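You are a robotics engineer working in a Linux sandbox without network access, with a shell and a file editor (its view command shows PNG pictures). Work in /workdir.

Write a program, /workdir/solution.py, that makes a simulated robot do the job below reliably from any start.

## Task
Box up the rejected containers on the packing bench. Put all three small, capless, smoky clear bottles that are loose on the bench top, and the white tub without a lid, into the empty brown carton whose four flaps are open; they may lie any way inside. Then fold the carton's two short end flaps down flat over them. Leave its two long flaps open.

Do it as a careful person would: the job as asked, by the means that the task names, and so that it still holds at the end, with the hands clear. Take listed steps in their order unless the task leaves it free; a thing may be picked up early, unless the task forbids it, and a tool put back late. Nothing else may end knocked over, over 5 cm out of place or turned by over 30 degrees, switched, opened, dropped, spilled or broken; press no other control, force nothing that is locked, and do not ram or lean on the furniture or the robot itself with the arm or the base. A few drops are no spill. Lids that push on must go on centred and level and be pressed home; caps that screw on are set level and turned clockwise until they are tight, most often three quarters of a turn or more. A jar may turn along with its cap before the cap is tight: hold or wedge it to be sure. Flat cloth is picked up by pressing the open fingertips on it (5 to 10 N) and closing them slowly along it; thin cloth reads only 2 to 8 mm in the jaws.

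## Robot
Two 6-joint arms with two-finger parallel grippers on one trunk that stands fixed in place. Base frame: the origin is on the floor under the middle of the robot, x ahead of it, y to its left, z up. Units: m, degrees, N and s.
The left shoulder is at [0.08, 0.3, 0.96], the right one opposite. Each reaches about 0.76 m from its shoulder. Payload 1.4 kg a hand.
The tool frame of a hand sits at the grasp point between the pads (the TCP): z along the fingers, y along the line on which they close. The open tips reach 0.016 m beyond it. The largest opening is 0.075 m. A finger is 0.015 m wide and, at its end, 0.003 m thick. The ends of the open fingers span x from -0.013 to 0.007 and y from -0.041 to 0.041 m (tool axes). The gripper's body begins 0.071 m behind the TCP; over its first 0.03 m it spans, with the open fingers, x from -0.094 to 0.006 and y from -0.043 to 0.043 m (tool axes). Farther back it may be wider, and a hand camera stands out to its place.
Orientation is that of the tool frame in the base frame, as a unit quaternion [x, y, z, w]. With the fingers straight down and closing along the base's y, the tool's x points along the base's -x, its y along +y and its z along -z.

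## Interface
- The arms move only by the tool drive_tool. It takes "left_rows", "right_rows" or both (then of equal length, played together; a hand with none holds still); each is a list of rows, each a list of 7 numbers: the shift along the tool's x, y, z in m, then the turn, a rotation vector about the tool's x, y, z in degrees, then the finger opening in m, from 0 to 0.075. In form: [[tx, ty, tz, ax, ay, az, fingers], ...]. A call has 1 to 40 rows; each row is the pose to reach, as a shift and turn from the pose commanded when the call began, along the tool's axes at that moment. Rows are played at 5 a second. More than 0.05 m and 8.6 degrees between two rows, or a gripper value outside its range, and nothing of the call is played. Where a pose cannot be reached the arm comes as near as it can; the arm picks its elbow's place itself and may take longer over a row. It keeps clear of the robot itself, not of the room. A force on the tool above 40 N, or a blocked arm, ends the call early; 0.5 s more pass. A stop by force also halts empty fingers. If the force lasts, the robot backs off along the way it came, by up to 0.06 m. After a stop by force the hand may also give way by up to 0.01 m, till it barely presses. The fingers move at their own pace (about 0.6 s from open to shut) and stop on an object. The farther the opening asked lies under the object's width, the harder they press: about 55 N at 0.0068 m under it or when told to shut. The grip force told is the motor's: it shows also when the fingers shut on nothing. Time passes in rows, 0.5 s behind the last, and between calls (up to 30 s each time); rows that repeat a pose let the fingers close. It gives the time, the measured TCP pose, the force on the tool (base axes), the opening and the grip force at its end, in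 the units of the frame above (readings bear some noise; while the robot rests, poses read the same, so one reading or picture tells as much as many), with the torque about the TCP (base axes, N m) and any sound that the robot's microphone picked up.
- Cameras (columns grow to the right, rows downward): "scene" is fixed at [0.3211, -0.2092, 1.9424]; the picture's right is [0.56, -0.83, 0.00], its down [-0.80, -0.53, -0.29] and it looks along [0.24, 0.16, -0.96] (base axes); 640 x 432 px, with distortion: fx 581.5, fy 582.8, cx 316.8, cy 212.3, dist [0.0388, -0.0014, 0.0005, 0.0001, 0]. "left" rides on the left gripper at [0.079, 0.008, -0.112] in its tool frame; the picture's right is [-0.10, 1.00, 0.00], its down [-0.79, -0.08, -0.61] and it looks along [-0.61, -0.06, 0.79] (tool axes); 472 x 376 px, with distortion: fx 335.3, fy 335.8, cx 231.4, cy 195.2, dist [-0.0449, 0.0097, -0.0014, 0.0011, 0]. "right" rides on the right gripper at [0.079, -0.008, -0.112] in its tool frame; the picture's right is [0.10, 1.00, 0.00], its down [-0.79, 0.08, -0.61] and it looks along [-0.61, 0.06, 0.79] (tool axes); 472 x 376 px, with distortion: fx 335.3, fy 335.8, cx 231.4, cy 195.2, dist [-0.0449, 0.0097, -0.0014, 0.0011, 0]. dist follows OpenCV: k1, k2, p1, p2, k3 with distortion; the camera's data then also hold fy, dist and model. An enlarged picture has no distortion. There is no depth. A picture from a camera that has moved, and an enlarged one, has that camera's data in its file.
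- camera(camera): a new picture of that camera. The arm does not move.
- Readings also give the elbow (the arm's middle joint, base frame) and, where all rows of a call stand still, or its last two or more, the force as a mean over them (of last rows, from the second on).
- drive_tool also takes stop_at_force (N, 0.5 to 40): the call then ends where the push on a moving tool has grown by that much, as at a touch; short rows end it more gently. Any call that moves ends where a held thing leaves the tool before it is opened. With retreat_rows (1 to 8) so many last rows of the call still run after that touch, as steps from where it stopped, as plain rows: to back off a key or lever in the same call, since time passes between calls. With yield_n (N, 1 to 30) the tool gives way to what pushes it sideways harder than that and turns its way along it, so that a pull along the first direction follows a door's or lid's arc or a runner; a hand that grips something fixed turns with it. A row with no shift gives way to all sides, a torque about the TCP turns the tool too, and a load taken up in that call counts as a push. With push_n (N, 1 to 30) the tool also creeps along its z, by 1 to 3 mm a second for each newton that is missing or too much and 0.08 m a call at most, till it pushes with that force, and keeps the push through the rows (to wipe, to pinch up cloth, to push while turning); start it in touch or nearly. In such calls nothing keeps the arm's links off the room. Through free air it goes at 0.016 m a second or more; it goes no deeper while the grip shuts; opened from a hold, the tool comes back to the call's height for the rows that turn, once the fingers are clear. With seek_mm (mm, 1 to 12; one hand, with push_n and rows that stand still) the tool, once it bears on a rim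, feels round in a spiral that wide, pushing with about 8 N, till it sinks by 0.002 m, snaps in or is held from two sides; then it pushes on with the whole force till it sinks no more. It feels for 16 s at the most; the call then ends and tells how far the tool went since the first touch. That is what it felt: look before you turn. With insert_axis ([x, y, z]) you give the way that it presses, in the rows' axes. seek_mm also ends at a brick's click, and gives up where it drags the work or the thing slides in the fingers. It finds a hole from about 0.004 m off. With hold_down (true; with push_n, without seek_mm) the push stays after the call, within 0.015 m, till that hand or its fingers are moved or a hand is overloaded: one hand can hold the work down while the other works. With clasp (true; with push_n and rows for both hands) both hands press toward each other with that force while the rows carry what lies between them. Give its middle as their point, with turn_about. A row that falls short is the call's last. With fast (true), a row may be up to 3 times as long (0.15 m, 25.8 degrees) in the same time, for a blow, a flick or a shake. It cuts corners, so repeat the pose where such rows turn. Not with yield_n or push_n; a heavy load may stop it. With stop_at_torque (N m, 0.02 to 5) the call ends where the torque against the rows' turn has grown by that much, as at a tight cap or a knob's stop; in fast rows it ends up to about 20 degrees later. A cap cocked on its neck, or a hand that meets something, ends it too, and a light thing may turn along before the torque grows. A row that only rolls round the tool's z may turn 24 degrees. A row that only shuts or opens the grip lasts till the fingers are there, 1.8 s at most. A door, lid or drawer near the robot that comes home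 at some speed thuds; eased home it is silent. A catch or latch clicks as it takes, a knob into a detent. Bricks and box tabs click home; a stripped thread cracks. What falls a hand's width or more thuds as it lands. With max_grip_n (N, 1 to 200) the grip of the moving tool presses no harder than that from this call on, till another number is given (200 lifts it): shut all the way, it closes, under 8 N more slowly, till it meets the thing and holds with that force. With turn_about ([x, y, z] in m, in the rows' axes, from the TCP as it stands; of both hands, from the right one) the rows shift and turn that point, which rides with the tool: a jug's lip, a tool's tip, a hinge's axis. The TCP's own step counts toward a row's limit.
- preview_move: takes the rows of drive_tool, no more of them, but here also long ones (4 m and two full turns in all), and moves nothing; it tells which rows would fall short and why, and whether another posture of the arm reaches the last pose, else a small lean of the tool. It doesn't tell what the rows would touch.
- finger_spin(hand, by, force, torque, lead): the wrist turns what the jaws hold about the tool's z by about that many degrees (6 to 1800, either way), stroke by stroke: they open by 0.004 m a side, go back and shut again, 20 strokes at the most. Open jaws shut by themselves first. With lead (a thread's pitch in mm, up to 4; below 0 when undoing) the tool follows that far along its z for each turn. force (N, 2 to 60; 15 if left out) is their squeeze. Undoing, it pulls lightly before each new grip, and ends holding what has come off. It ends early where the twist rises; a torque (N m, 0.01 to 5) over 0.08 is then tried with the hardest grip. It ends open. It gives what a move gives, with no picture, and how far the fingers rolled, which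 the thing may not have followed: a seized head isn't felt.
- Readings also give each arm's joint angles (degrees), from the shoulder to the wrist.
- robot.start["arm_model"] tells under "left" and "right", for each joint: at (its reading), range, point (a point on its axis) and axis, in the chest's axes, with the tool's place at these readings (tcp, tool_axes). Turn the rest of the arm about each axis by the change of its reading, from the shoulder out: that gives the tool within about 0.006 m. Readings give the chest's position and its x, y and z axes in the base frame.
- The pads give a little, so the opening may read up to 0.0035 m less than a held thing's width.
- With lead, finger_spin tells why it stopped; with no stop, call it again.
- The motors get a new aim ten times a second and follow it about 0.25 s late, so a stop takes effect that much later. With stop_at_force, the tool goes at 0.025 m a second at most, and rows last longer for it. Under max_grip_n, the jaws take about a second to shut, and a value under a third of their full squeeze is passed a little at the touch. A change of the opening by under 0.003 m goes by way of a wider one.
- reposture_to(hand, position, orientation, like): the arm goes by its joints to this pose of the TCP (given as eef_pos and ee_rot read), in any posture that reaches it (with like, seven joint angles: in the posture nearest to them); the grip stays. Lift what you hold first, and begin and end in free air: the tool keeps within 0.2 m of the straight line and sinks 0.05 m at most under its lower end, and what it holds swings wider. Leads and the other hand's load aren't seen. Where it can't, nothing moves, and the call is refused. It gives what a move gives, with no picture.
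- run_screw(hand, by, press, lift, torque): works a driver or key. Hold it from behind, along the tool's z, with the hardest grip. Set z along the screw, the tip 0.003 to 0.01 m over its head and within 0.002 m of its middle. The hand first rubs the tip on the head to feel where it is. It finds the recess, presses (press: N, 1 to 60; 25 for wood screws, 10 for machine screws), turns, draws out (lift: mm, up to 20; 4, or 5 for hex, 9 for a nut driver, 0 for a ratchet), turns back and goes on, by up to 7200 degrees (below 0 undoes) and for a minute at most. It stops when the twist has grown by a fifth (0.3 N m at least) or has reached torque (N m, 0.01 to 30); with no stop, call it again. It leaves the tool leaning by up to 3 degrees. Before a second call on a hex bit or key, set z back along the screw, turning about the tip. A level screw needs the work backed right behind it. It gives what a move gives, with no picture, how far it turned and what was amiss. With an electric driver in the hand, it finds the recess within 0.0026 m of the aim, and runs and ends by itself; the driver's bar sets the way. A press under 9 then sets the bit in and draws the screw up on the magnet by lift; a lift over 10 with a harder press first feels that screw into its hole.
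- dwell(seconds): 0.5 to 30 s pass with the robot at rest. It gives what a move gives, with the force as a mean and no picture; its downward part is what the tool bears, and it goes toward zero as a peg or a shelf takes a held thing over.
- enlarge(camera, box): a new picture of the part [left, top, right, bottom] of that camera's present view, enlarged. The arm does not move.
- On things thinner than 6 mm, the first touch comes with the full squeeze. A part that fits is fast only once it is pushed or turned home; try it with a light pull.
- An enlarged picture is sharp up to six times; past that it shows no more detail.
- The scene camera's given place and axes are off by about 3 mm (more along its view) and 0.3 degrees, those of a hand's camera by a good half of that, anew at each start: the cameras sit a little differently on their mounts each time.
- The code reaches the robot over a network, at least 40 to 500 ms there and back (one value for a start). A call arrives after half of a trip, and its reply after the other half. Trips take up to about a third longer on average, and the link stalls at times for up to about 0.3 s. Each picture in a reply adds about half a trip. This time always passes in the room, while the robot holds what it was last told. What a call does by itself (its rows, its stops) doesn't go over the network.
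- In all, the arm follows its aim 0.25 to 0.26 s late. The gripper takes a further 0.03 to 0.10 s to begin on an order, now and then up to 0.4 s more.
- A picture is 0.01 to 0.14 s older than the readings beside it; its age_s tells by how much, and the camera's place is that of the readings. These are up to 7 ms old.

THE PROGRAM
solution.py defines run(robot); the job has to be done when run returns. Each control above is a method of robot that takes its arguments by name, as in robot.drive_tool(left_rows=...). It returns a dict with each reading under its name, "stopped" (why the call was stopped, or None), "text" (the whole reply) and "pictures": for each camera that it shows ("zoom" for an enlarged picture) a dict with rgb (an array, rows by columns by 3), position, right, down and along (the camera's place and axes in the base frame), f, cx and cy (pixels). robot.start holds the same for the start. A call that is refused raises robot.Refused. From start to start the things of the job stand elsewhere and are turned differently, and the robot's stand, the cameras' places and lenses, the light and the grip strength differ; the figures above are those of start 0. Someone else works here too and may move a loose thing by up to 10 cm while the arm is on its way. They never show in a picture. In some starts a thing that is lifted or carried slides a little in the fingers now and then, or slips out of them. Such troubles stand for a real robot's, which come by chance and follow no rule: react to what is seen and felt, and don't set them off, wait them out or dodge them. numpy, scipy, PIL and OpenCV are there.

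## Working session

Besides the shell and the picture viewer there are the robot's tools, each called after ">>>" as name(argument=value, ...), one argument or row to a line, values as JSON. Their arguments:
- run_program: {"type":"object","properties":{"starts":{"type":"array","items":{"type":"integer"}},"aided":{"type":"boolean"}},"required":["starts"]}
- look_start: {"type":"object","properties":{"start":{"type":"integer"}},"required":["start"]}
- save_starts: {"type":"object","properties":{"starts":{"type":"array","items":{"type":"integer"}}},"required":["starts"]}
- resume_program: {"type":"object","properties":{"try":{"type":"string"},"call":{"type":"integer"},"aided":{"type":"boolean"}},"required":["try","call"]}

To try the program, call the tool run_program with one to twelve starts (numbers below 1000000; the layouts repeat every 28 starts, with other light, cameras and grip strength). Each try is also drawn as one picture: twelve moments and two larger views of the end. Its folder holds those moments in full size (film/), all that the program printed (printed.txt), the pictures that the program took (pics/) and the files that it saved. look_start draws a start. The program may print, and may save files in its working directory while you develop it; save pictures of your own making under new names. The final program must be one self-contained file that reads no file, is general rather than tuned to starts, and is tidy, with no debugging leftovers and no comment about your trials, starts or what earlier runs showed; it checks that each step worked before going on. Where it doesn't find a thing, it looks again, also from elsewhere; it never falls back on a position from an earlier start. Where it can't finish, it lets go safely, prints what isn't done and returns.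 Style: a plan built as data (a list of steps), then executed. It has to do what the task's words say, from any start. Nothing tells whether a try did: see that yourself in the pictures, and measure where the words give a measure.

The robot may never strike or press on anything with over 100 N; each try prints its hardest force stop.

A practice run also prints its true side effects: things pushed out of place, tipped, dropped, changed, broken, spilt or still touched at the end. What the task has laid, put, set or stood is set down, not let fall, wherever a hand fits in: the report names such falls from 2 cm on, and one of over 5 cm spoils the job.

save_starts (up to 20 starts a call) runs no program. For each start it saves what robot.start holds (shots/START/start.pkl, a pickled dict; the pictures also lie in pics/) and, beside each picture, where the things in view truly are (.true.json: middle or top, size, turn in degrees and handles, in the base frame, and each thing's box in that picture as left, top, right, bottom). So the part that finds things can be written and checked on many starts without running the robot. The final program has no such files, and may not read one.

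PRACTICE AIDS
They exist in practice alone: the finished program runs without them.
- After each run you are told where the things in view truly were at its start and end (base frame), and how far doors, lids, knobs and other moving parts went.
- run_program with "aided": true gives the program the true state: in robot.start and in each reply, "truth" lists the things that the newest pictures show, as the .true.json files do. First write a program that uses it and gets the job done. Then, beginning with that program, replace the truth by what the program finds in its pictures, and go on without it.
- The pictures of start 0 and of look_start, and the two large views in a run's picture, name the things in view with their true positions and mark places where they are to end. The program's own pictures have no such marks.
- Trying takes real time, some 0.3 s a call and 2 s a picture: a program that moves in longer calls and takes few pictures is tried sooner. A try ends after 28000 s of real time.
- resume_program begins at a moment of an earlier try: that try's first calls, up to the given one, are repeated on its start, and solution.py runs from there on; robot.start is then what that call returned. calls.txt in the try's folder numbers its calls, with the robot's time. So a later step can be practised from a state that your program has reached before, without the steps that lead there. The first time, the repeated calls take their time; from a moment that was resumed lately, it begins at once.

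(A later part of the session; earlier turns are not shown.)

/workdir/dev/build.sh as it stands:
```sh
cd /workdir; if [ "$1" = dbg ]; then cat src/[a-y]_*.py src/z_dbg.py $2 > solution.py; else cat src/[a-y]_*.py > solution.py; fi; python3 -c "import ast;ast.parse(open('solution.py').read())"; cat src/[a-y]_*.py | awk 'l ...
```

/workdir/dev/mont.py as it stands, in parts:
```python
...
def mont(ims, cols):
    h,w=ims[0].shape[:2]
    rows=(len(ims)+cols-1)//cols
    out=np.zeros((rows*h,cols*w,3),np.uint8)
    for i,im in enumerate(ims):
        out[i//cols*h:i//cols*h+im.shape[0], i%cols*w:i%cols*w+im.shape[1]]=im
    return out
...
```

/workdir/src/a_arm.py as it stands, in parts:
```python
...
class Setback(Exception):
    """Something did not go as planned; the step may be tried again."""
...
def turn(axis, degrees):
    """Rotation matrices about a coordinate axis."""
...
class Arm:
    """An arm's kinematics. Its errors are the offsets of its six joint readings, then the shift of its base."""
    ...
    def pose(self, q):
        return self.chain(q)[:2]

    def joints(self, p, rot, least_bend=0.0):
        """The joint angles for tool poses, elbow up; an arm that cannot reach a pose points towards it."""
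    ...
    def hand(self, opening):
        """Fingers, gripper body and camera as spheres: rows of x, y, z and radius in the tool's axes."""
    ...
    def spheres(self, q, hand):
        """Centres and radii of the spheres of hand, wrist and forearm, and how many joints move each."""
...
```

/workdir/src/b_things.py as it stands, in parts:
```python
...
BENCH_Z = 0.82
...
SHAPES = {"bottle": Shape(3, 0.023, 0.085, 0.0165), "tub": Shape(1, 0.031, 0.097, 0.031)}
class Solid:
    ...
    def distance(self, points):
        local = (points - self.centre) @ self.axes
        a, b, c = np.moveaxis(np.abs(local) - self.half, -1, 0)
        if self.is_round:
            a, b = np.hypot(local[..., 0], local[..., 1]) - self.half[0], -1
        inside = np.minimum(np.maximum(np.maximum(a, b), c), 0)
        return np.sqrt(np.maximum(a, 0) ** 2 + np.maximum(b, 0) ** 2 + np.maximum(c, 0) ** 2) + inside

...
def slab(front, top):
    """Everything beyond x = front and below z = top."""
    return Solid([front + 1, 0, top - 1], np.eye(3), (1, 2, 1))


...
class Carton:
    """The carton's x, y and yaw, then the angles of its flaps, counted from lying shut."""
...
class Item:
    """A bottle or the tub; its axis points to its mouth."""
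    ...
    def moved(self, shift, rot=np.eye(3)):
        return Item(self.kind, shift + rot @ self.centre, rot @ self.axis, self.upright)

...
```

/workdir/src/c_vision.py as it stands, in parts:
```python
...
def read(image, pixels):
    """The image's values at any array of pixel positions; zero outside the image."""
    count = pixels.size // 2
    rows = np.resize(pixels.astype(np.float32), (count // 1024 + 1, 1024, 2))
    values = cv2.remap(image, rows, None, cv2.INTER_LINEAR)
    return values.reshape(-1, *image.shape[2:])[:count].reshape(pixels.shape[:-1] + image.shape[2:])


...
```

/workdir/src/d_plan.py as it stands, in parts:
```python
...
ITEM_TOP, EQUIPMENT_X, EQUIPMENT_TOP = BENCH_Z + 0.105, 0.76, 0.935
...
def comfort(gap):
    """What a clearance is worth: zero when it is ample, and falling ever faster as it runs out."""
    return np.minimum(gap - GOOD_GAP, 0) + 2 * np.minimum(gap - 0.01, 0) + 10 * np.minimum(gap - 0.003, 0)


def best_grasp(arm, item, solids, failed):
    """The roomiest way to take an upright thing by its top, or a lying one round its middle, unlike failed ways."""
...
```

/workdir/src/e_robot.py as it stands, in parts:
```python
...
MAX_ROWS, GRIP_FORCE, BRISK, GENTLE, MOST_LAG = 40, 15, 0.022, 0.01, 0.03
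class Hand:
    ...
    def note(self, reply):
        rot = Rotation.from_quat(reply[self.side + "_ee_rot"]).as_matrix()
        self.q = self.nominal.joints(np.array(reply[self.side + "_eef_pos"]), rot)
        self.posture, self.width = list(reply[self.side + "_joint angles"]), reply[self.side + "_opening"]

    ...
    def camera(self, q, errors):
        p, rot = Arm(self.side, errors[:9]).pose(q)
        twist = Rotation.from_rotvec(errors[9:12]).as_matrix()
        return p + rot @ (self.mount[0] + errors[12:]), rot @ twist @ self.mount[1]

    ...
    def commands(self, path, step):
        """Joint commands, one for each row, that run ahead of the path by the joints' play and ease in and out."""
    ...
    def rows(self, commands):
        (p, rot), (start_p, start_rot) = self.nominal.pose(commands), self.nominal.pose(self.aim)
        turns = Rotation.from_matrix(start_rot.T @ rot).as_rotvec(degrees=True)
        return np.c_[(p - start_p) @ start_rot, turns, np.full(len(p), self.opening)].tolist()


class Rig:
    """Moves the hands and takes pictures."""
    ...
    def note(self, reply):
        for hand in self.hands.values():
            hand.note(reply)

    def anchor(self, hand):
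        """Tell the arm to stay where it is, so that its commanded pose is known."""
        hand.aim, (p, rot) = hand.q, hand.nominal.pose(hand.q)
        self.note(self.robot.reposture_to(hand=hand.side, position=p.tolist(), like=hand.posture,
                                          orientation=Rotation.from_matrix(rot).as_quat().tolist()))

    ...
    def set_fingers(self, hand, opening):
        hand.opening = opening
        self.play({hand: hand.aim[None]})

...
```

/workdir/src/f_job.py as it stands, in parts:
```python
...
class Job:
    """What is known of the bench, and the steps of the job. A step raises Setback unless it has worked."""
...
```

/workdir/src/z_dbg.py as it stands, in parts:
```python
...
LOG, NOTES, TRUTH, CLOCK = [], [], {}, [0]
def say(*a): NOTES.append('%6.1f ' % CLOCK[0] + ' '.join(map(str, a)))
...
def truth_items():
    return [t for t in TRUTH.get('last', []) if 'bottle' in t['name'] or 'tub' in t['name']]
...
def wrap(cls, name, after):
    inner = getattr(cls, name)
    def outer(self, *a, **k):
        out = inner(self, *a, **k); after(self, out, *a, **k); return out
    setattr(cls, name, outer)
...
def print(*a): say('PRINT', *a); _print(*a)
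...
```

View /workdir/runs/035_start327/film.png

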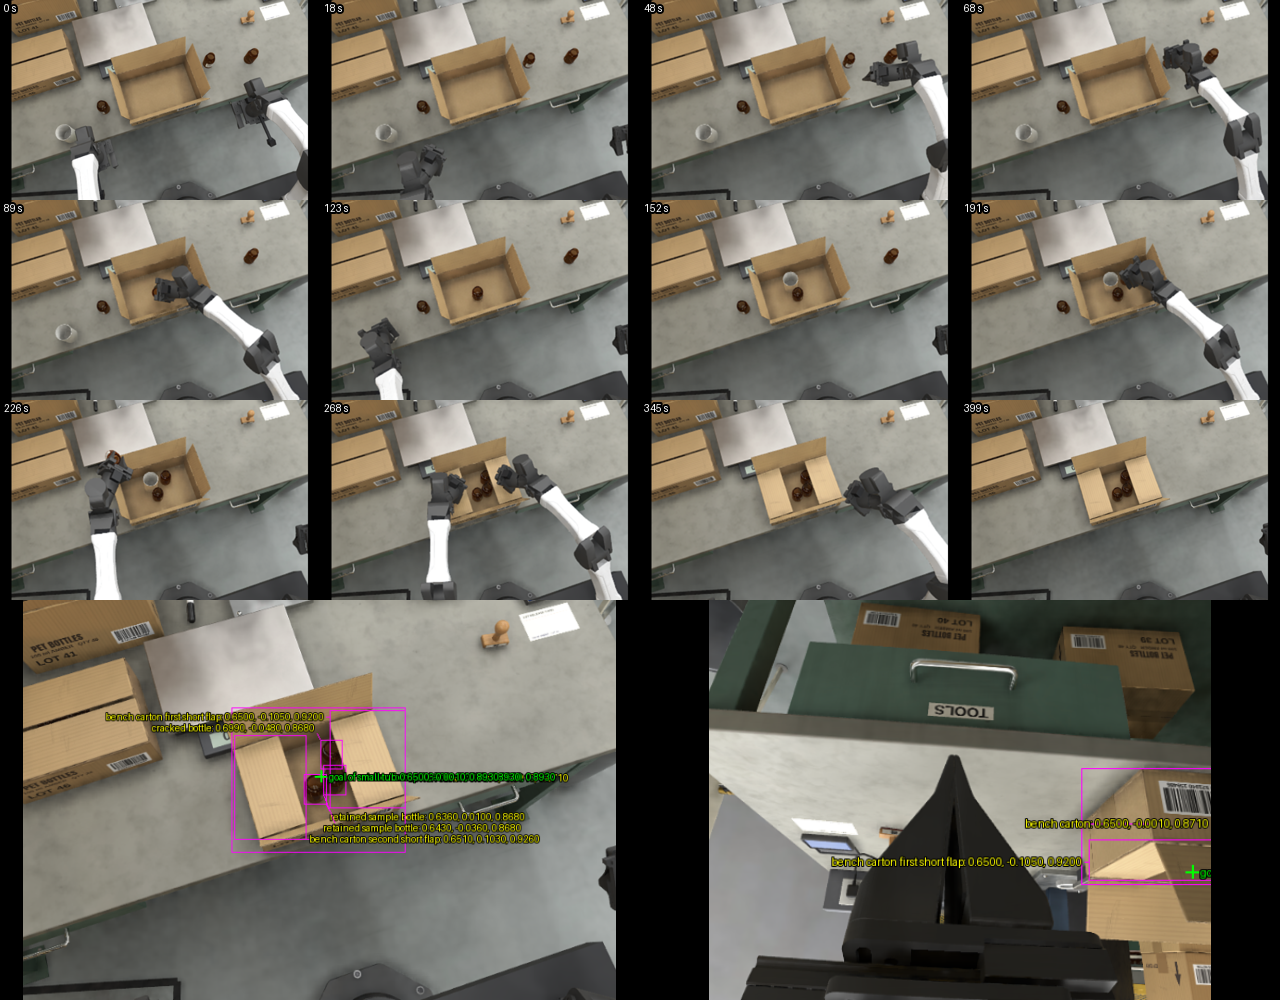

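View /workdir/runs/036_start332/film.png

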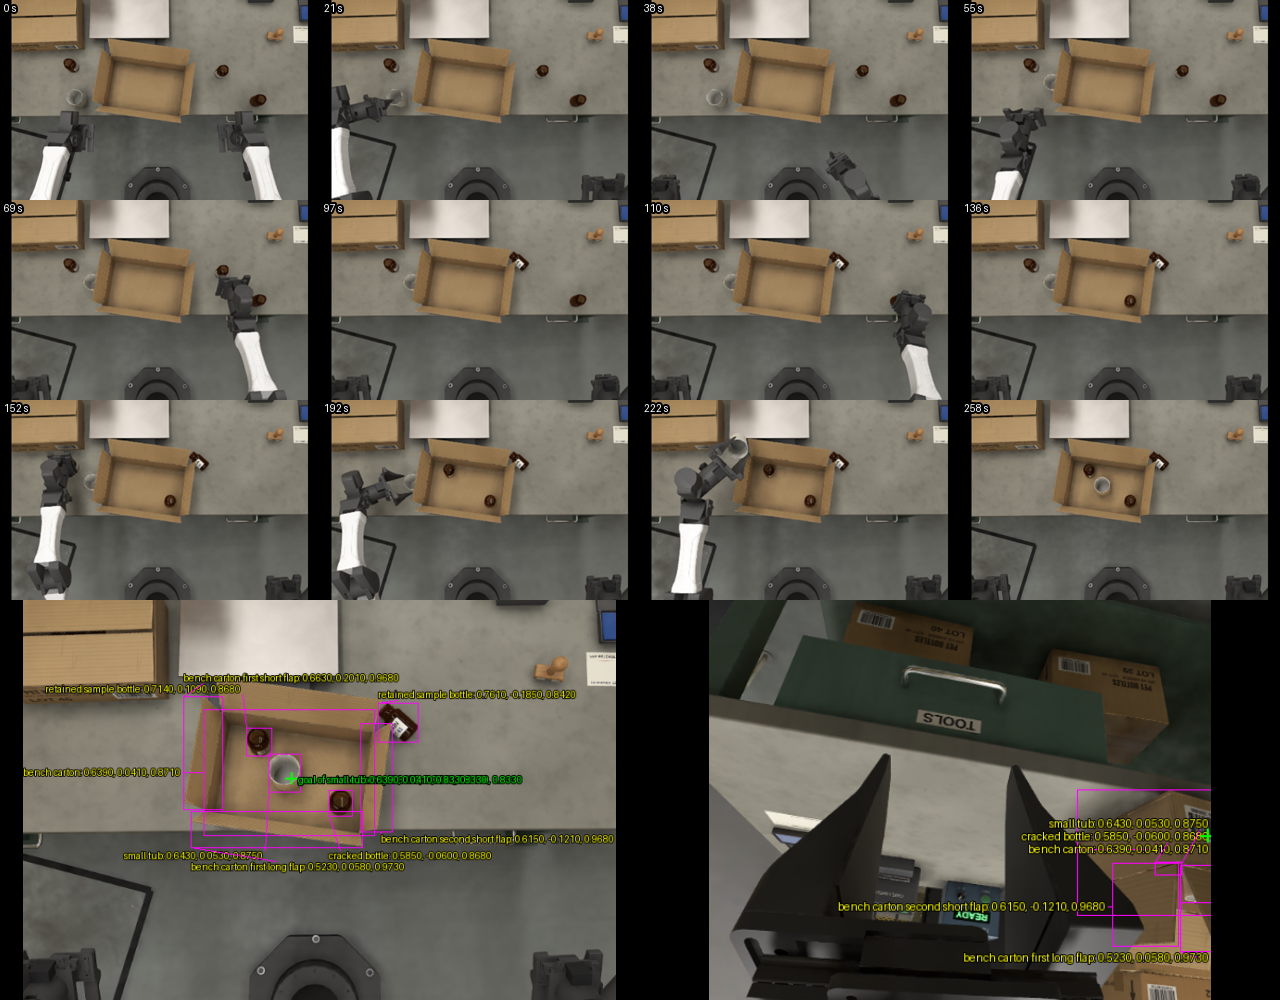

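```bash
cd /workdir && cp solution.py dev/solution_v2.py && rm -rf src_v2 && cp -r src src_v2; ls runs/035_start327/pics | tr '\n' ' '; echo; tail -62 runs/035_start327/calls.txt | tr '\n' ';'; echo; cat dev/mont.py dev/look.py dev/n.sh dev/common.py
```

```text
000_left.json 000_left.png 000_right.json 000_right.png 000_scene.json 000_scene.png 004_zoom.json 004_zoom.png 006_zoom.json 006_zoom.png 009_left.json 009_left.png 011_left.json 011_left.png 014_left.json 014_left.png 016_left.json 016_left.png 019_left.json 019_left.png 021_zoom.json 021_zoom.png 024_right.json 024_right.png 026_right.json 026_right.png 029_right.json 029_right.png 031_right.json 031_right.png 034_right.json 034_right.png 036_zoom.json 036_zoom.png 038_zoom.json 038_zoom.png 039_zoom.json 039_zoom.png 040_zoom.json 040_zoom.png 043_right.json 043_right.png 045_right.json 045_right.png 055_zoom.json 055_zoom.png 067_zoom.json 067_zoom.png 068_zoom.json 068_zoom.png 069_zoom.json 069_zoom.png 072_left.json 072_left.png 074_left.json 074_left.png 081_zoom.json 081_zoom.png 089_zoom.json 089_zoom.png 090_zoom.json 090_zoom.png 091_zoom.json 091_zoom.png 094_right.json 094_right.png 096_right.json 096_right.png 104_zoom.json 104_zoom.png 113_zoom.json 113_zoom.png 114_zoom.json 114_zoom.png 115_zoom.json 115_zoom.png 117_left.json 117_left.png 120_left.json 120_left.png 126_zoom.json 126_zoom.png 133_zoom.json 133_zoom.png 134_zoom.json 134_zoom.png 135_zoom.json 135_zoom.png 136_zoom.json 136_zoom.png 147_left.json 147_left.png 150_right.json 150_right.png 152_zoom.json 152_zoom.png 162_left.json 162_left.png 166_right.json 166_right.png 168_zoom.json 168_zoom.png 177_left.json 177_left.png 181_right.json 181_right.png 
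85 190.8 s drive_tool;86 192.5 s dwell;87 201.5 s drive_tool;88 201.8 s enlarge;89 202.1 s enlarge;90 202.4 s enlarge;91 210.4 s drive_tool;92 210.6 s camera;93 213.4 s drive_tool;94 213.6 s camera;95 216.0 s drive_tool;96 218.7 s drive_tool;97 220.9 s drive_tool;98 225.8 s drive_tool;99 226.0 s enlarge;100 232.3 s drive_tool;101 234.6 s drive_tool;102 235.7 s drive_tool;103 237.8 s drive_tool;104 246.7 s drive_tool;105 246.9 s enlarge;106 247.2 s enlarge;107 247.6 s enlarge;108 250.6 s enlarge;109 256.1 s drive_tool;110 261.1 s drive_tool;111 268.0 s drive_tool;112 269.7 s dwell;113 274.4 s drive_tool;114 280.9 s drive_tool;115 285.6 s drive_tool;116 285.9 s camera;117 290.7 s drive_tool;118 295.2 s drive_tool;119 295.4 s camera;120 300.1 s drive_tool;121 300.4 s enlarge;122 305.9 s drive_tool;123 310.8 s drive_tool;124 317.8 s drive_tool;125 319.5 s dwell;126 324.2 s drive_tool;127 330.2 s drive_tool;128 334.9 s drive_tool;129 335.1 s camera;130 340.1 s drive_tool;131 344.8 s drive_tool;132 345.0 s camera;133 349.6 s drive_tool;134 349.9 s enlarge;135 355.5 s drive_tool;136 360.6 s drive_tool;137 367.4 s drive_tool;138 369.1 s dwell;139 373.8 s drive_tool;140 379.8 s drive_tool;141 384.6 s drive_tool;142 384.8 s camera;143 389.6 s drive_tool;144 394.2 s drive_tool;145 394.4 s camera;146 399.2 s drive_tool;
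import pickle, numpy as np, cv2, sys
def mont(ims, cols):
    h,w=ims[0].shape[:2]
    rows=(len(ims)+cols-1)//cols
    out=np.zeros((rows*h,cols*w,3),np.uint8)
    for i,im in enumerate(ims):
        out[i//cols*h:i//cols*h+im.shape[0], i%cols*w:i%cols*w+im.shape[1]]=im
    return out
if __name__=='__main__':
  for k in range(5):
    ims=[]
    for i in range(k*6,k*6+6):
        s=pickle.load(open(f'shots/{i}/start.pkl','rb'))
        im=s['pictures']['scene']['rgb'][:,:,::-1].copy()
        cv2.putText(im,str(i),(5,25),0,0.8,(0,255,255),2)
        ims.append(im)
    cv2.imwrite(f'dev/m{k}.png',mont(ims,3))
exec(open('dev/common.py').read())
# usage: run t0 t1 [cams]
ims=[]; a=sys.argv[1:]
while a:
  run,t0,t1,cams=a[:4]; a=a[4:]
  for e in load_run(glob.glob('runs/*'+run)[-1]):
    if float(t0)<=e['t']<=float(t1) and e['cam'][0] in cams:
        v=remake(e); im=image(v)
        for it in true_items(e):
            if v.local(it.centre)[2]>0.05: draw_item(im,v,it)
        if e['cam']!='scene': im=im[::-1,::-1].copy()
        k=min(472/im.shape[1],376/im.shape[0]); im=cv2.resize(im,None,fx=k,fy=k,interpolation=cv2.INTER_AREA); pad=np.zeros((376,472,3),np.uint8); pad[:im.shape[0],:im.shape[1]]=im
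        cv2.putText(pad,'%s %s %.0f'%(run,e['cam'],e['t']),(5,20),0,0.6,(0,255,255),1); ims.append(pad)
cv2.imwrite('dev/v.png',mont(ims[:12],min(4,len(ims))))
# compact notes of runs
for r in "$@"; do for d in /workdir/runs/$r; do echo "== $(basename $d)"; grep -vE "${V:-scores|fingers|support|sight|calib|survey|SLOW}" $d/notes.txt | sed 's/  */ /g' | cut -c1-${W:-150}; done; done
import sys,pickle,glob,time,json,os; sys.path.insert(0,'dev')
for f in sorted(glob.glob('src/[a-y]_*.py')): exec(compile(open(f).read(),f,'exec'))
from mont import mont
np.set_printoptions(precision=2,suppress=True,linewidth=200)
def is_item(t): return 'bottle' in t['name'] or 'tub' in t['name']
def kind_of(t): return 'bottle' if 'bottle' in t['name'] else 'tub'
def load_layout(i):
    th={}
    for c in ['scene','left','right']:
        for t in json.load(open(f'shots/{i}/pics/000_{c}.true.json'))['things']: th[(t['name'],tuple(t['centre']))]=t
    return list(th.values())
def from_truth(th):
    c=[t for t in th if t['name']=='bench carton'][0]; fl=(103,100,109,106) if c['yaw']<0 else (100,103,106,109)
    return Carton([*c['centre'][:2],c['yaw']%180-90,*fl]),[Item(kind_of(t),t['centre']) for t in th if is_item(t)]
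def draw_item(im,v,it,col=(0,255,0),k=1):
    h,r,a,_=contour_marks(it.kind)[:,:,None]; aside=unit(np.cross(unit(it.centre-v.position),it.axis)); away=np.cross(it.axis,aside)
    for u in v.project(it.centre+h*it.axis+r*(np.cos(np.radians(a))*aside+np.sin(np.radians(a))*away)): cv2.circle(im,tuple((((u+.5)*k-.5)*16).round().astype(int)),14,col,-1,cv2.LINE_AA,4)
def load_run(run): return pickle.load(open(run+'/log.pkl','rb'))['log']
def remake(e):
    pic=dict(e['pic']); pic['rgb']=cv2.imdecode(pic['rgb'],1); v=View(pic,e['position'],e['axes'])
    v.clear=np.unpackbits(e['clear'])[:v.clear.size].reshape(v.clear.shape); v.classify(e['bench']); return v
def image(v):
    im=(np.exp(np.dstack([v.colour[...,2]-v.colour[...,1],v.colour[...,2],v.colour[...,2]+v.colour[...,0]]))-6).clip(0,255).astype(np.uint8).copy(); im[v.clear==0]//=2; return im
def true_items(e):
    return [Item(kind_of(t),t['centre']) for t in e['truth'] or [] if is_item(t) and t['tilt']<5]
def first_of(run,bench):
    pic=json.load(open(run+'/pics/000_scene.json')); pic['rgb']=cv2.imread(run+'/pics/000_scene.png')[...,::-1]
    v=View(pic,*camera_pose(pic)); v.classify(bench); return v
```

```bash
cd /workdir && python3 - <<'E'
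import cv2,glob,sys,numpy as np
sys.path.insert(0,'dev'); from mont import mont
fs=['runs/035_start327/pics/%s.png'%n for n in ('113_zoom','126_zoom','133_zoom','136_zoom','152_zoom','150_right')]
ims=[]
for f in fs:
    im=cv2.imread(f); k=min(420/im.shape[1],340/im.shape[0]); im=cv2.resize(im,None,fx=k,fy=k,interpolation=cv2.INTER_AREA); pad=np.zeros((340,420,3),np.uint8); pad[:im.shape[0],:im.shape[1]]=im
    cv2.putText(pad,f[-12:],(5,20),0,0.6,(0,255,255),1); ims.append(pad)
cv2.imwrite('dev/v.png',mont(ims,3))
E
for d in runs/*; do n=${d##*start}; case $n in ''|*[!0-9]*) continue;; esac; if [ $((n%28)) = 19 ]; then echo "$d $(cat $d/printed.txt | tr '\n' '|' | cut -c1-200)"; fi; done; cat dev/inj_watch.py; ls runs | tail -70 | tr '\n' ' '
```

```text
runs/005_start19 plan left gap 0.054 0.0s|plan right gap 0.055 0.0s|state [0.65 0.   0.  ] 0.0 [103.0, 100.0, 107, 107] [('b', [0.718, -0.26, 0.862]), ('b', [0.654, 0.247, 0.862]), ('b', [0.679, -0.447, 0.862]), ('t',
runs/013_start75 The containers are in the carton and its short flaps are down.|
runs/019_start103 The containers are in the carton and its short flaps are down.|
runs/030_start299 The containers are in the carton and its short flaps are down.|
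runs/031_start299 pack container 1 of 4: the tub is no longer where it was|The containers are in the carton and its short flaps are down.|
runs/032_start299 pack container 4 of 4: a container is not in its place in the carton|pack container 4 of 4: the tub is no longer where it was|fold the short flaps: something held the arm back|fold the short flaps: so
runs/033_start299 The containers are in the carton and its short flaps are down.|
runs/035_start327 fold the short flaps: a short flap is not flat|fold the short flaps: a short flap is not flat|fold the short flaps: a short flap is not flat|Not done: fold the short flaps|


# practice only: watch the tub in short calls during the fold
_follow = Rig.follow
def follow(self, paths, step=BRISK):
    if not (TRUTH['step'].startswith('fold') and step == GENTLE and len(paths) == 2 and not TRUTH.get('watched')): return _follow(self, paths, step)
    TRUTH['watched'] = True
    for k in range(0, 24, 4):
        r = self.robot.camera(camera='scene')
        say('WATCH', k, [(t['name'][-10:], np.round(t['centre'], 3).tolist(), t.get('now')) for t in r['truth'] if 'tub' in t['name'] or 'carton second short' in t['name']][:2], [h.pose()[0] * 1e3 for h in self.hands.values()])
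        _follow(self, {h: p[k:k + 4] for h, p in paths.items()}, step)
Rig.follow = follow
026_start113 026_start126 027_start126 028_start280 028_start281 028_start282 028_start283 028_start284 028_start285 028_start286 028_start287 028_start288 028_start289 029_start290 029_start291 029_start292 029_start293 029_start294 029_start295 029_start296 029_start297 029_start298 030_start299 030_start300 030_start301 030_start302 030_start303 030_start304 030_start305 030_start306 030_start307 031_start299 032_start280 032_start281 032_start284 032_start285 032_start299 033_start280 033_start281 033_start285 033_start288 033_start299 034_start308 034_start309 034_start310 034_start311 034_start312 034_start313 034_start314 034_start315 034_start316 034_start317 034_start318 034_start319 035_start320 035_start321 035_start322 035_start323 035_start324 035_start325 035_start326 035_start327 036_start328 036_start329 036_start330 036_start331 036_start332 036_start333 036_start334 036_start335 
```

View /workdir/dev/v.png

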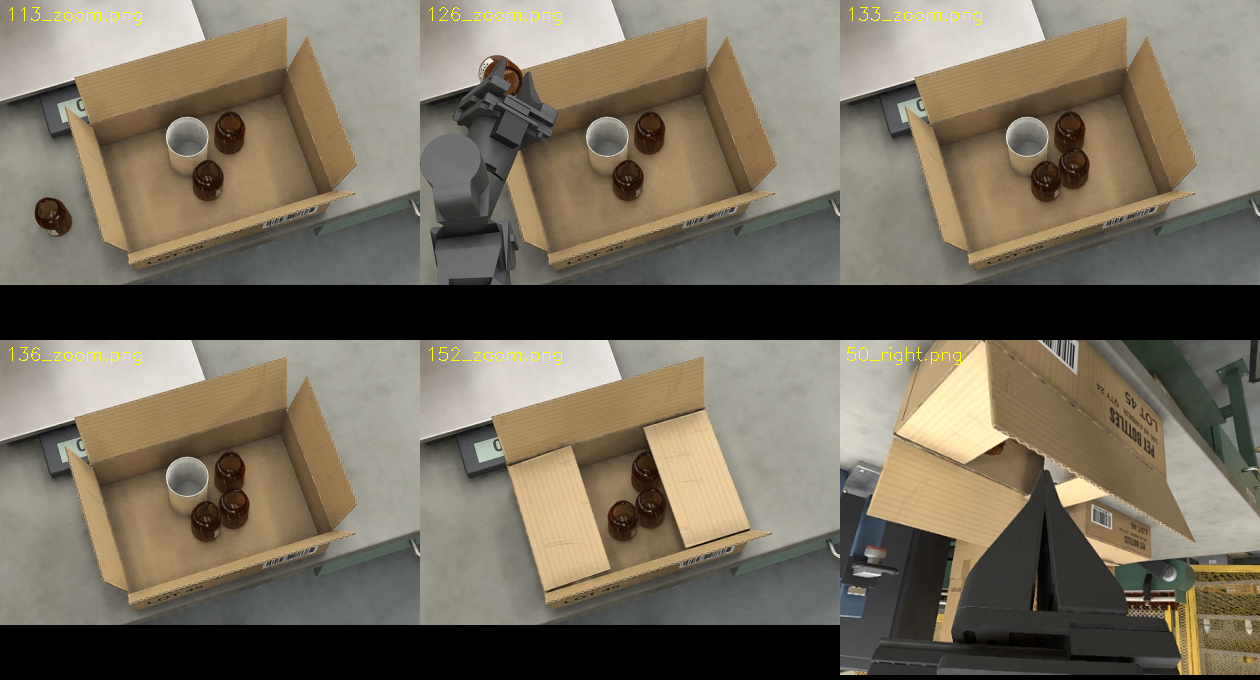

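```bash
cd /workdir && cat > solution.py <<'E'
import numpy as np
def run(robot):
    r = robot.camera(camera='scene')
    print(r['t'], [(t['name'][-12:], np.round(t['centre'], 3).tolist(), t.get('now')) for t in r['truth'] if 'tub' in t['name'] or 'bench carton second short' in t['name']], r['left_eef_pos'], r['right_eef_pos'])
E
cat > dev/g1.py <<'E'
exec(open('dev/common.py').read())
carton=Carton([0.639,0.041,-8.5,100,103,106,109])
for hd in (45,46+180):
  it=Item('bottle',[0.761,-0.185,0.843],turn('z',hd)[:,0],False)
  arm=Arm('right')
  solids=carton.solids()+[slab(max(EQUIPMENT_X,it.centre[0]+0.06),EQUIPMENT_TOP)]
  g=best_grasp(arm,it,solids,[]); print(hd,g.score,comfort(-0.015),g.rot[:,2],g.rot[:,1],np.degrees(arm.joints(g.p,g.rot)))
  g=best_grasp(arm,it,solids[-1:],[]); print(' no carton',g.score,g.rot[:,2],g.rot[:,1],np.degrees(arm.joints(g.p,g.rot)))
print([s.distance(it.centre) for s in carton.solids()])
E
python3 dev/g1.py; ls runs/036_start332/pics | tail -24 | tr '\n' ' '
```

```text
45 -13.073743114854953 -0.267 [ 0.13  0.11 -0.98] [-0.64  0.77  0.  ] [  9.9   79.24   0.    92.09   5.   -29.72]
 no carton -13.073743114854953 [ 0.13  0.11 -0.98] [-0.64  0.77  0.  ] [  9.9   79.24   0.    92.09   5.   -29.72]
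226 -13.073395129474882 -0.267 [ 0.11  0.13 -0.98] [-0.77  0.64  0.  ] [ 10.06  79.22   0.    93.08   6.4  -39.5 ]
 no carton -13.073395129474882 [ 0.11  0.13 -0.98] [-0.77  0.64  0.  ] [ 10.06  79.22   0.    93.08   6.4  -39.5 ]
[np.float64(0.3611846393136421), np.float64(0.07216407542170537), np.float64(0.2603759302947163), np.float64(0.06940352975115087), np.float64(0.3698083381125464), np.float64(0.10680391549657378), np.float64(0.2737134247740069), np.float64(0.10849323835214587)]
152_zoom.json 152_zoom.png 153_zoom.json 153_zoom.png 154_zoom.json 154_zoom.png 155_zoom.json 155_zoom.png 156_zoom.json 156_zoom.png 157_zoom.json 157_zoom.png 158_zoom.json 158_zoom.png 159_zoom.json 159_zoom.png 160_zoom.json 160_zoom.png 161_zoom.json 161_zoom.png 162_zoom.json 162_zoom.png 163_zoom.json 163_zoom.png 
```

>>> resume_program(
  try="035_start327",
  call=109,
  aided=true,
)

```text
start 327: the program crashed; ended at 257 s after 1 calls; force stops 0; side effects: none; picture: runs/037_start327/film.png
truly, at the start (base frame, m): retained sample bottle middle [0.718, -0.26, 0.862], turned -75.0 degrees; bench carton middle [0.65, 0.0, 0.871], turned -90.0 degrees; retained sample bottle middle [0.654, 0.247, 0.862], turned -163.0 degrees; cracked bottle middle [0.679, -0.447, 0.862], turned -93.0 degrees; small tub middle [0.585, 0.412, 0.869], turned 142.0 degrees; bench carton first short flap middle [0.65, -0.162, 0.968], turned to 100.0 degrees (shut 0.0, open 115.0); bench carton second short flap middle [0.65, 0.164, 0.968], turned to 103.0 degrees (shut 0.0, open 115.0); bench carton second long flap middle [0.53, 0.0, 0.972], turned to 109.0 degrees (shut 0.0, open 115.0); tool drawer middle [0.674, -0.4, 0.695], slid to 0.0 (shut 0.0, open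 0.36)
truly, at the end (base frame, m): retained sample bottle middle [0.635, 0.011, 0.868], turned -6.0 degrees; bench carton middle [0.649, 0.0, 0.871], turned -90.0 degrees; retained sample bottle middle [0.641, -0.035, 0.868], turned 136.0 degrees; cracked bottle middle [0.697, -0.047, 0.868], turned -47.0 degrees; small tub middle [0.69, 0.023, 0.875], turned 92.0 degrees; bench carton first short flap middle [0.649, -0.162, 0.968], turned to 100.0 degrees (shut 0.0, open 115.0); bench carton second short flap middle [0.65, 0.164, 0.968], turned to 103.0 degrees (shut 0.0, open 115.0); bench carton second long flap middle [0.529, 0.0, 0.972], turned to 109.1 degrees (shut 0.0, open 115.0); bench carton first long flap middle [0.766, -0.001, 0.973], turned to 106.1 degrees (shut 0.0, open 115.0); packed carton second short flap middle [0.924, 0.366, 0.92], turned to -0.0 degrees (shut 0.0, open 115.0); packed carton first long flap middle [0.867, 0.468, 0.928], turned to 3.7 degrees (shut 0.0, open 115.0); parcel scale middle [0.94, 0.11, 0.847], turned 90.0 degrees; tool drawer middle [0.674, -0.4, 0.695], slid to 0.0 (shut 0.0, open 0.36); amber bottle middle [0.946, 0.446, 0.868], turned 50.0 degrees; packed carton middle [0.92, 0.47, 0.871], turned 92.0 degrees; rubber stamp middle [0.87, -0.52, 0.859], turned -100.0 degrees
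truly, parts that move: bench carton first short flap turns from 0 (shut) to 115 (open) degrees: 100 at the start, 100 to 100 on the way, 100 at the end; bench carton second short flap turns from 0 (shut) to 115 (open) degrees: 103 at the start, 103 to 103 on the way, 103 at the end; bench carton second long flap turns from 0 (shut) to 115 (open) degrees: 109 at the start, 109 to 109.1 on the way, 109.1 at the end; tool drawer slides from 0 (shut) to 360 (open) mm: 0 at the start, 0 to 0 on the way, 0 at the end; bench carton first long flap turns from 0 (shut) to 115 (open) degrees: 106 at the start, 106 to 106.1 on the way, 106.1 at the end; packed carton first long flap turns from 0 (shut) to 115 (open) degrees: 3.7 at the start, 3.7 to 3.7 on the way, 3.7 at the end; packed carton second short flap turns from 0 (shut) to 115 (open) degrees: -0 at the start, -0 to -0 on the way, -0 at the end; supply drawer slides from 0 (shut) to 360 (open) mm: 0 at the start, 0 to 0 on the way, 0 at the end
Traceback (most recent call last):
  File "solution.py", line 4, in run
    print(r['t'], [(t['name'][-12:], np.round(t['centre'], 3).tolist(), t.get('now')) for t in r['truth'] if 'tub' in t['name'] or 'bench carton second short' in t['name']], r['left_eef_pos'], r['right_eef_pos'])
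          ~^^^^^
KeyError: 't'
```

```bash
cd /workdir && cat > solution.py <<'E'
def run(robot):
    print(robot.start['left_eef_pos'], robot.start['right_eef_pos'])
    robot.camera(camera='scene')
E
```

```text
(no output)
```

>>> resume_program(
  try="035_start327",
  call=110,
  aided=true,
)

```text
start 327: the program ran to its end; ended at 261 s after 1 calls; force stops 0; side effects: carton end1 is still touched; carton end2 is still touched; picture: runs/038_start327/film.png
truly, at the start (base frame, m): retained sample bottle middle [0.718, -0.26, 0.862], turned -75.0 degrees; bench carton middle [0.65, 0.0, 0.871], turned -90.0 degrees; retained sample bottle middle [0.654, 0.247, 0.862], turned -163.0 degrees; cracked bottle middle [0.679, -0.447, 0.862], turned -93.0 degrees; small tub middle [0.585, 0.412, 0.869], turned 142.0 degrees; bench carton first short flap middle [0.65, -0.162, 0.968], turned to 100.0 degrees (shut 0.0, open 115.0); bench carton second short flap middle [0.65, 0.164, 0.968], turned to 103.0 degrees (shut 0.0, open 115.0); bench carton second long flap middle [0.53, 0.0, 0.972], turned to 109.0 degrees (shut 0.0, open 115.0); tool drawer middle [0.674, -0.4, 0.695], slid to 0.0 (shut 0.0, open 0.36)
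truly, at the end (base frame, m): retained sample bottle middle [0.635, 0.011, 0.868], turned -6.0 degrees; bench carton middle [0.649, 0.0, 0.871], turned -90.0 degrees; retained sample bottle middle [0.641, -0.035, 0.868], turned 136.0 degrees; cracked bottle middle [0.697, -0.047, 0.868], turned -47.0 degrees; small tub middle [0.693, 0.089, 0.875], turned 92.0 degrees; bench carton first short flap middle [0.649, -0.109, 0.941], turned to 25.5 degrees (shut 0.0, open 115.0); bench carton second short flap middle [0.65, 0.108, 0.94], turned to 24.5 degrees (shut 0.0, open 115.0); bench carton second long flap middle [0.529, 0.0, 0.972], turned to 109.1 degrees (shut 0.0, open 115.0); bench carton first long flap middle [0.766, -0.001, 0.973], turned to 106.1 degrees (shut 0.0, open 115.0); parcel scale middle [0.94, 0.11, 0.847], turned 90.0 degrees; packed carton second short flap middle [0.924, 0.366, 0.92], turned to -0.0 degrees (shut 0.0, open 115.0); tool drawer middle [0.674, -0.4, 0.695], slid to 0.0 (shut 0.0, open 0.36); packed carton first long flap middle [0.867, 0.468, 0.928], turned to 3.7 degrees (shut 0.0, open 115.0)
truly, parts that move: bench carton first short flap turns from 0 (shut) to 115 (open) degrees: 100 at the start, 25.5 to 100 on the way, 25.5 at the end; bench carton second short flap turns from 0 (shut) to 115 (open) degrees: 103 at the start, 24.5 to 103 on the way, 24.5 at the end; bench carton second long flap turns from 0 (shut) to 115 (open) degrees: 109 at the start, 109 to 109.1 on the way, 109.1 at the end; tool drawer slides from 0 (shut) to 360 (open) mm: 0 at the start, 0 to 0 on the way, 0 at the end; bench carton first long flap turns from 0 (shut) to 115 (open) degrees: 106.1 at the start, 106.1 to 106.1 on the way, 106.1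 at the end; packed carton second short flap turns from 0 (shut) to 115 (open) degrees: -0 at the start, -0 to -0 on the way, -0 at the end; packed carton first long flap turns from 0 (shut) to 115 (open) degrees: 3.7 at the start, 3.7 to 3.7 on the way, 3.7 at the end
[0.6462, 0.0899, 0.9737] [0.629, -0.0955, 0.9575]
```

```bash
cd /workdir && cp dev/solution_v2.py solution.py; python3 - <<'E'
import cv2,glob,sys,numpy as np
print(glob.glob('runs/038*/pics/*'))
E
cat runs/031_start299/notes.txt | grep -E "WATCH|PRINT|grasp" | cut -c1-220; cat runs/031_start299/printed.txt
```

```text
['runs/038_start327/pics/142_scene.json', 'runs/038_start327/pics/142_scene.png']
  58.5 grasp left t[584, 413]e[-1, 1, -1] 10/58 score -0
  67.2 PRINT pack container 1 of 4: the tub is no longer where it was
  74.8 grasp left t[663, 463]e[-1, 1, -1] 15/58 score -0
 125.7 grasp right b[712, -261]e[-6, -1, 0] 5/58 score -0
 179.0 grasp right b[672, -447]e[-7, 0, 0] -15/58 score -0
 231.6 grasp left b[652, 247]e[-2, 0, 0] -20/58 score -1
 288.0 WATCH 0 [('small tub', [0.687, 0.017, 0.875], None), ('short flap', [0.649, 0.162, 0.968], 103.0)] [array([618.9, 203.6, 997. ]), array([ 605.5, -203.9,  992.5])]
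 290.6 WATCH 4 [('small tub', [0.687, 0.017, 0.875], None), ('short flap', [0.649, 0.162, 0.968], 103.0)] [array([ 619. ,  188.4, 1004.8]), array([ 606.7, -189.8,  998.5])]
 293.3 WATCH 8 [('small tub', [0.687, 0.017, 0.875], None), ('short flap', [0.649, 0.15, 0.969], 89.7)] [array([ 618.4,  167.1, 1009. ]), array([ 607.9, -168.6, 1002.8])]
 295.9 WATCH 12 [('small tub', [0.687, 0.017, 0.875], None), ('short flap', [0.649, 0.138, 0.967], 74.5)] [array([ 618. ,  144.7, 1007.2]), array([ 609. , -146.9, 1003.2])]
 298.5 WATCH 16 [('small tub', [0.687, 0.017, 0.875], None), ('short flap', [0.648, 0.125, 0.962], 59.0)] [array([618.1, 123.3, 999.6]), array([ 610.1, -125.9,  996.2])]
 301.1 WATCH 20 [('small tub', [0.687, 0.017, 0.875], None), ('short flap', [0.648, 0.114, 0.953], 42.2)] [array([617. , 105.7, 987.2]), array([ 611.1, -108.2,  985. ])]
 340.9 PRINT The containers are in the carton and its short flaps are down.
pack container 1 of 4: the tub is no longer where it was
The containers are in the carton and its short flaps are down.
```

```bash
cd /workdir && for d in runs/0{0[89],[123]?}_*; do if grep -q "left the tool\|not in the .* hand" $d/printed.txt; then echo "$(basename $d) $(grep -c 'practice only' $d/solution.py) $(grep -h 'left the tool\|not in the .* hand\|Not done' $d/printed.txt | sed 's/a move ended early: stopped in//; s/; the commanded.*//; s/pack container//' | tr '\n' '|' | cut -c1-170)"; fi; done; ls runs | wc -l; cat dev/inj_tilt.py dev/inj_tub.py dev/inj_under.py
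```

```text
010_start39 0  4 of 4:  row 1 (left hand): the held thing left the tool|
017_start64 0  1 of 4:  row 12 (right hand): the held thing left the tool|
020_start120 0  1 of 4: the bottle is not in the right hand|
021_start112 1  1 of 4: the tub is not in the left hand|
021_start114 1  1 of 4: the tub is not in the left hand|
021_start116 1  2 of 4: the tub is not in the left hand| 3 of 4:  row 12 (right hand): the held thing left the tool|Not done:  4 of 4; fold the short flaps|
021_start118 1  3 of 4: the tub is not in the left hand|
021_start122 1  3 of 4: the tub is not in the left hand|
023_start116 0  4 of 4:  row 10 (right hand): the held thing left the tool|
024_start113 1  1 of 4: the bottle is not in the left hand| 3 of 4: the tub is not in the left hand|Not done:  4 of 4; fold the short flaps|
024_start121 1  1 of 4: the tub is not in the left hand| 1 of 4: the bottle is not in the right hand|Not done:  4 of 4; fold the short flaps|
024_start124 1  1 of 4: the bottle is not in the left hand| 1 of 4: the tub is not in the left hand|Not done:  4 of 4; fold the short flaps|
024_start125 1  1 of 4: the bottle is not in the right hand| 3 of 4: the tub is not in the left hand|Not done:  4 of 4; fold the short flaps|
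024_start126 1  1 of 4: the tub is not in the left hand| 1 of 4:  row 7 (right hand): the held thing left the tool| 1 of 4: the bottle is not in the right hand| 3 of 4:  row 27 (right h
025_start113 1  1 of 4: the bottle is not in the left hand| 3 of 4: the tub is not in the left hand|
025_start121 1  1 of 4: the tub is not in the left hand| 1 of 4: the bottle is not in the right hand|Not done:  4 of 4; fold the short flaps|
025_start124 1  1 of 4: the bottle is not in the left hand| 1 of 4: the tub is not in the left hand|
025_start125 1  1 of 4: the bottle is not in the right hand| 4 of 4: the tub is not in the left hand|
025_start126 1  1 of 4: the tub is not in the left hand| 1 of 4: the bottle is not in the right hand|
026_start113 1  1 of 4: the bottle is not in the left hand| 3 of 4: the tub is not in the left hand|
026_start126 1  1 of 4: the tub is not in the left hand| 1 of 4: the bottle is not in the right hand|Not done:  4 of 4; fold the short flaps|
027_start126 1  1 of 4: the tub is not in the left hand| 1 of 4: the bottle is not in the right hand|
035_start323 0  2 of 4:  row 9 (right hand): the held thing left the tool|
036_start332 0  1 of 4:  row 14 (right hand): the held thing left the tool|Not done:  4 of 4; fold the short flaps|
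147


# practice only: let the tub and one bottle go tilted over the bench, to exercise the recovery
_place = Job.place
def place(self, hand, waiting):
    key = 'injected' + hand.load.kind
    if TRUTH.get(key): return _place(self, hand, waiting)
    TRUTH[key] = True
    rng = np.random.default_rng(int(abs(self.rig.overview.position[0]) * 1e6) + len(key))
    p, rot = hand.pose(); s = hand.arm.sign
    for _ in range(500):
        q = self.carton.world([rng.uniform(-0.03, 0.07), s * rng.uniform(0.22, 0.32), rng.uniform(0.93, 0.97)])
        r = tool_axes(rng.uniform(-40, 40), 58, rng.choice([-40, 40]))
        if hand.arm.gaps(q[None], r[None], hand.body(), self.obstacles() + [BENCH])[0] > 0.012: break
    else: return _place(self, hand, waiting)
    self.travel(hand, q, r)
    say('INJECT at', hand.load.moved(*hand.pose()).centre * 1e3)
    self.rig.set_fingers(hand, 0.075); self.rig.set_fingers(hand, 0.0)
    self.check_grip(hand)
Job.place = place


# practice only: let the tub go on its way, to exercise the recovery
_place = Job.place
def place(self, hand, waiting):
    if hand.load.kind != 'tub' or TRUTH.get('injected'): return _place(self, hand, waiting)
    TRUTH['injected'] = True
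    loads = [(hand.arm, hand.load)] + [(g.arm, g.item.held(g.p, g.rot)) for g in waiting]
    p, rot = best_place([Placings(arm, load, self.carton, self.packed) for arm, load in loads])
    path = self.path_to(hand, hand.arm.joints(p + LIFT * UP, rot))
    rng = np.random.default_rng(int(abs(self.rig.overview.position[0]) * 1e6))
    f = rng.choice([0.15, 0.25, 0.75, 0.85]); say('INJECT', f)
    self.rig.follow({hand: path[:int(f * len(path))]})
    say('INJECT at', hand.load.moved(*hand.pose()).centre * 1e3)
    self.rig.set_fingers(hand, 0.075); self.rig.set_fingers(hand, 0.0)
    self.check_grip(hand)
Job.place = place


# practice only: stand the tub under a flap at first
_placings = Placings.__init__
def placings(self, arm, load, carton, packed):
    if load.kind == 'tub' and not TRUTH.get('placed'):
        global grid
        rng = np.random.default_rng(int(abs(JOB[0].rig.overview.position[0]) * 1e6)); v = rng.choice([-1, 1]) * rng.uniform(0.08, 0.105)
        plain = grid; grid = lambda a, b: plain(a, v + 0.1 * b)
        try: _placings(self, arm, load, carton, packed)
        finally: grid = plain
    else: _placings(self, arm, load, carton, packed)
Placings.__init__ = placings
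wrap(Job, 'release', lambda self, out, hand: out.kind == 'tub' and TRUTH.update(placed=True))
```

```bash
cd /workdir && cat > dev/inj_slip.py <<'E'


# practice only: let containers go at a random row of the carry, to exercise the recovery
_place, _play = Job.place, Rig.play
def place(self, hand, waiting):
    rng = TRUTH.setdefault('rng', np.random.default_rng(int(abs(self.rig.overview.position[0]) * 1e6)))
    if hand.load.upright and TRUTH.get('slips', 0) < SLIPS and (hand.load.kind == 'bottle' or not TRUTH.get('tubslip')):
        TRUTH['slips'] = TRUTH.get('slips', 0) + 1; TRUTH['slip'] = rng.uniform(0.1, 0.75)
        if hand.load.kind == 'tub': TRUTH['tubslip'] = True
    return _place(self, hand, waiting)
def play(self, commands):
    if 'slip' not in TRUTH: return _play(self, commands)
    (hand, q), = commands.items()
    k = int(TRUTH.pop('slip') * len(q)); rows = hand.rows(q[:k + 3])
    for row in rows[k:]: row[6] = 0.075
    self.note(self.robot.drive_tool(max_grip_n=GRIP_FORCE, **{hand.side + '_rows': rows})); self.anchor(hand)
    say('INJECT', hand.load.kind, 'row', k, 'of', len(q), hand.load.moved(*hand.pose()).centre * 1e3)
    self.set_fingers(hand, 0.0)
    r = self.robot.camera(camera='scene')
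    raise Setback('injected slip')
Job.place, Rig.play, SLIPS = place, play, 4
def landed(self, out):
    say('LANDED', [(t['name'][-6:], (np.array(t['centre']) * 1e3).round().astype(int).tolist(), round(t['tilt'])) for t in truth_items()])
wrap(Job, 'withdraw', landed)
E
sh dev/build.sh dbg dev/inj_slip.py
cat > dev/g2.py <<'E'
exec(open('dev/common.py').read())
arm=Arm('right')
for kind in ('bottle','tub'):
 for cx in (0.6,):
  carton=Carton([cx,0.0,0,100,103,106,109]); print(kind,cx)
  for x in np.arange(0.84,0.47,-0.04):
    row=''
    for y in (-0.19,-0.21,-0.24,-0.28,-0.35,-0.45,-0.55):
      s=''
      for hd in range(0,180,30):
        it=Item(kind,[x,y,BENCH_Z+SHAPES[kind].radius],turn('z',hd)[:,0],False)
        if min(c.distance(it.spheres()[:,:3]).__sub__(it.spheres()[:,3]).min() for c in carton.solids())<0: s+=' '; continue
        g=best_grasp(arm,it,carton.solids()+[slab(max(EQUIPMENT_X,x+0.06),EQUIPMENT_TOP)],[])
        s+='#' if g.score>comfort(0.002) else '+' if g.score>comfort(-0.015) else '.'
      row+=s+' | '
    print('%.2f'%x,row)
E
python3 dev/g2.py
```

```text
1259
bottle 0.6
0.84 ...... | ...... | ...... | ...... | ...... | ...... | ...... | 
0.80 ...... | ...... | ...... | ...... | ...... | ...... | ...... | 
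0.76 ...... | ...... | ...... | ...... | ...... | ...... | ...... | 
0.72 +++    | +++..+ | ###++# | ###+## | ###+## | ##++## | ...... | 
0.68 +      | ++++.+ | ####+# | ###### | ###### | ###### | ##+### | 
0.64 +      | ++##++ | ####+# | ###### | ###### | ###### | ###### | 
0.60 +      | +####+ | ###### | ###### | ###### | ###### | ###### | 
0.56 +      | +####+ | ###### | ###### | ###### | ###### | ###### | 
0.52 +      | ###### | ###### | ###### | ###### | ###### | ###### | 
0.48 #   #+ | ###### | ###### | ###### | ###### | ###### | ###### | 
tub 0.6
0.84 ...... | ...... | ...... | ...... | ...... | ...... | ...... | 
0.80 ...... | ...... | ...... | ...... | ...... | ...... | ...... | 
0.76 +++..+ | ##+.+# | ###++# | ###+## | ###+## | ++++++ | ...... | 
0.72 ++     | ###++# | ####+# | ###### | ###### | ###### | ##+### | 
0.68 +      | ## # # | ###### | ###### | ###### | ###### | ###### | 
0.64 +      | ## # # | ###### | ###### | ###### | ###### | ###### | 
0.60 +      | ## # # | ###### | ###### | ###### | ###### | ###### | 
0.56 +      | ## # # | ###### | ###### | ###### | ###### | ###### | 
0.52 +      | ## # # | ###### | ###### | ###### | ###### | ###### | 
0.48 #    + | ###### | ###### | ###### | ###### | ###### | ###### | 
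```

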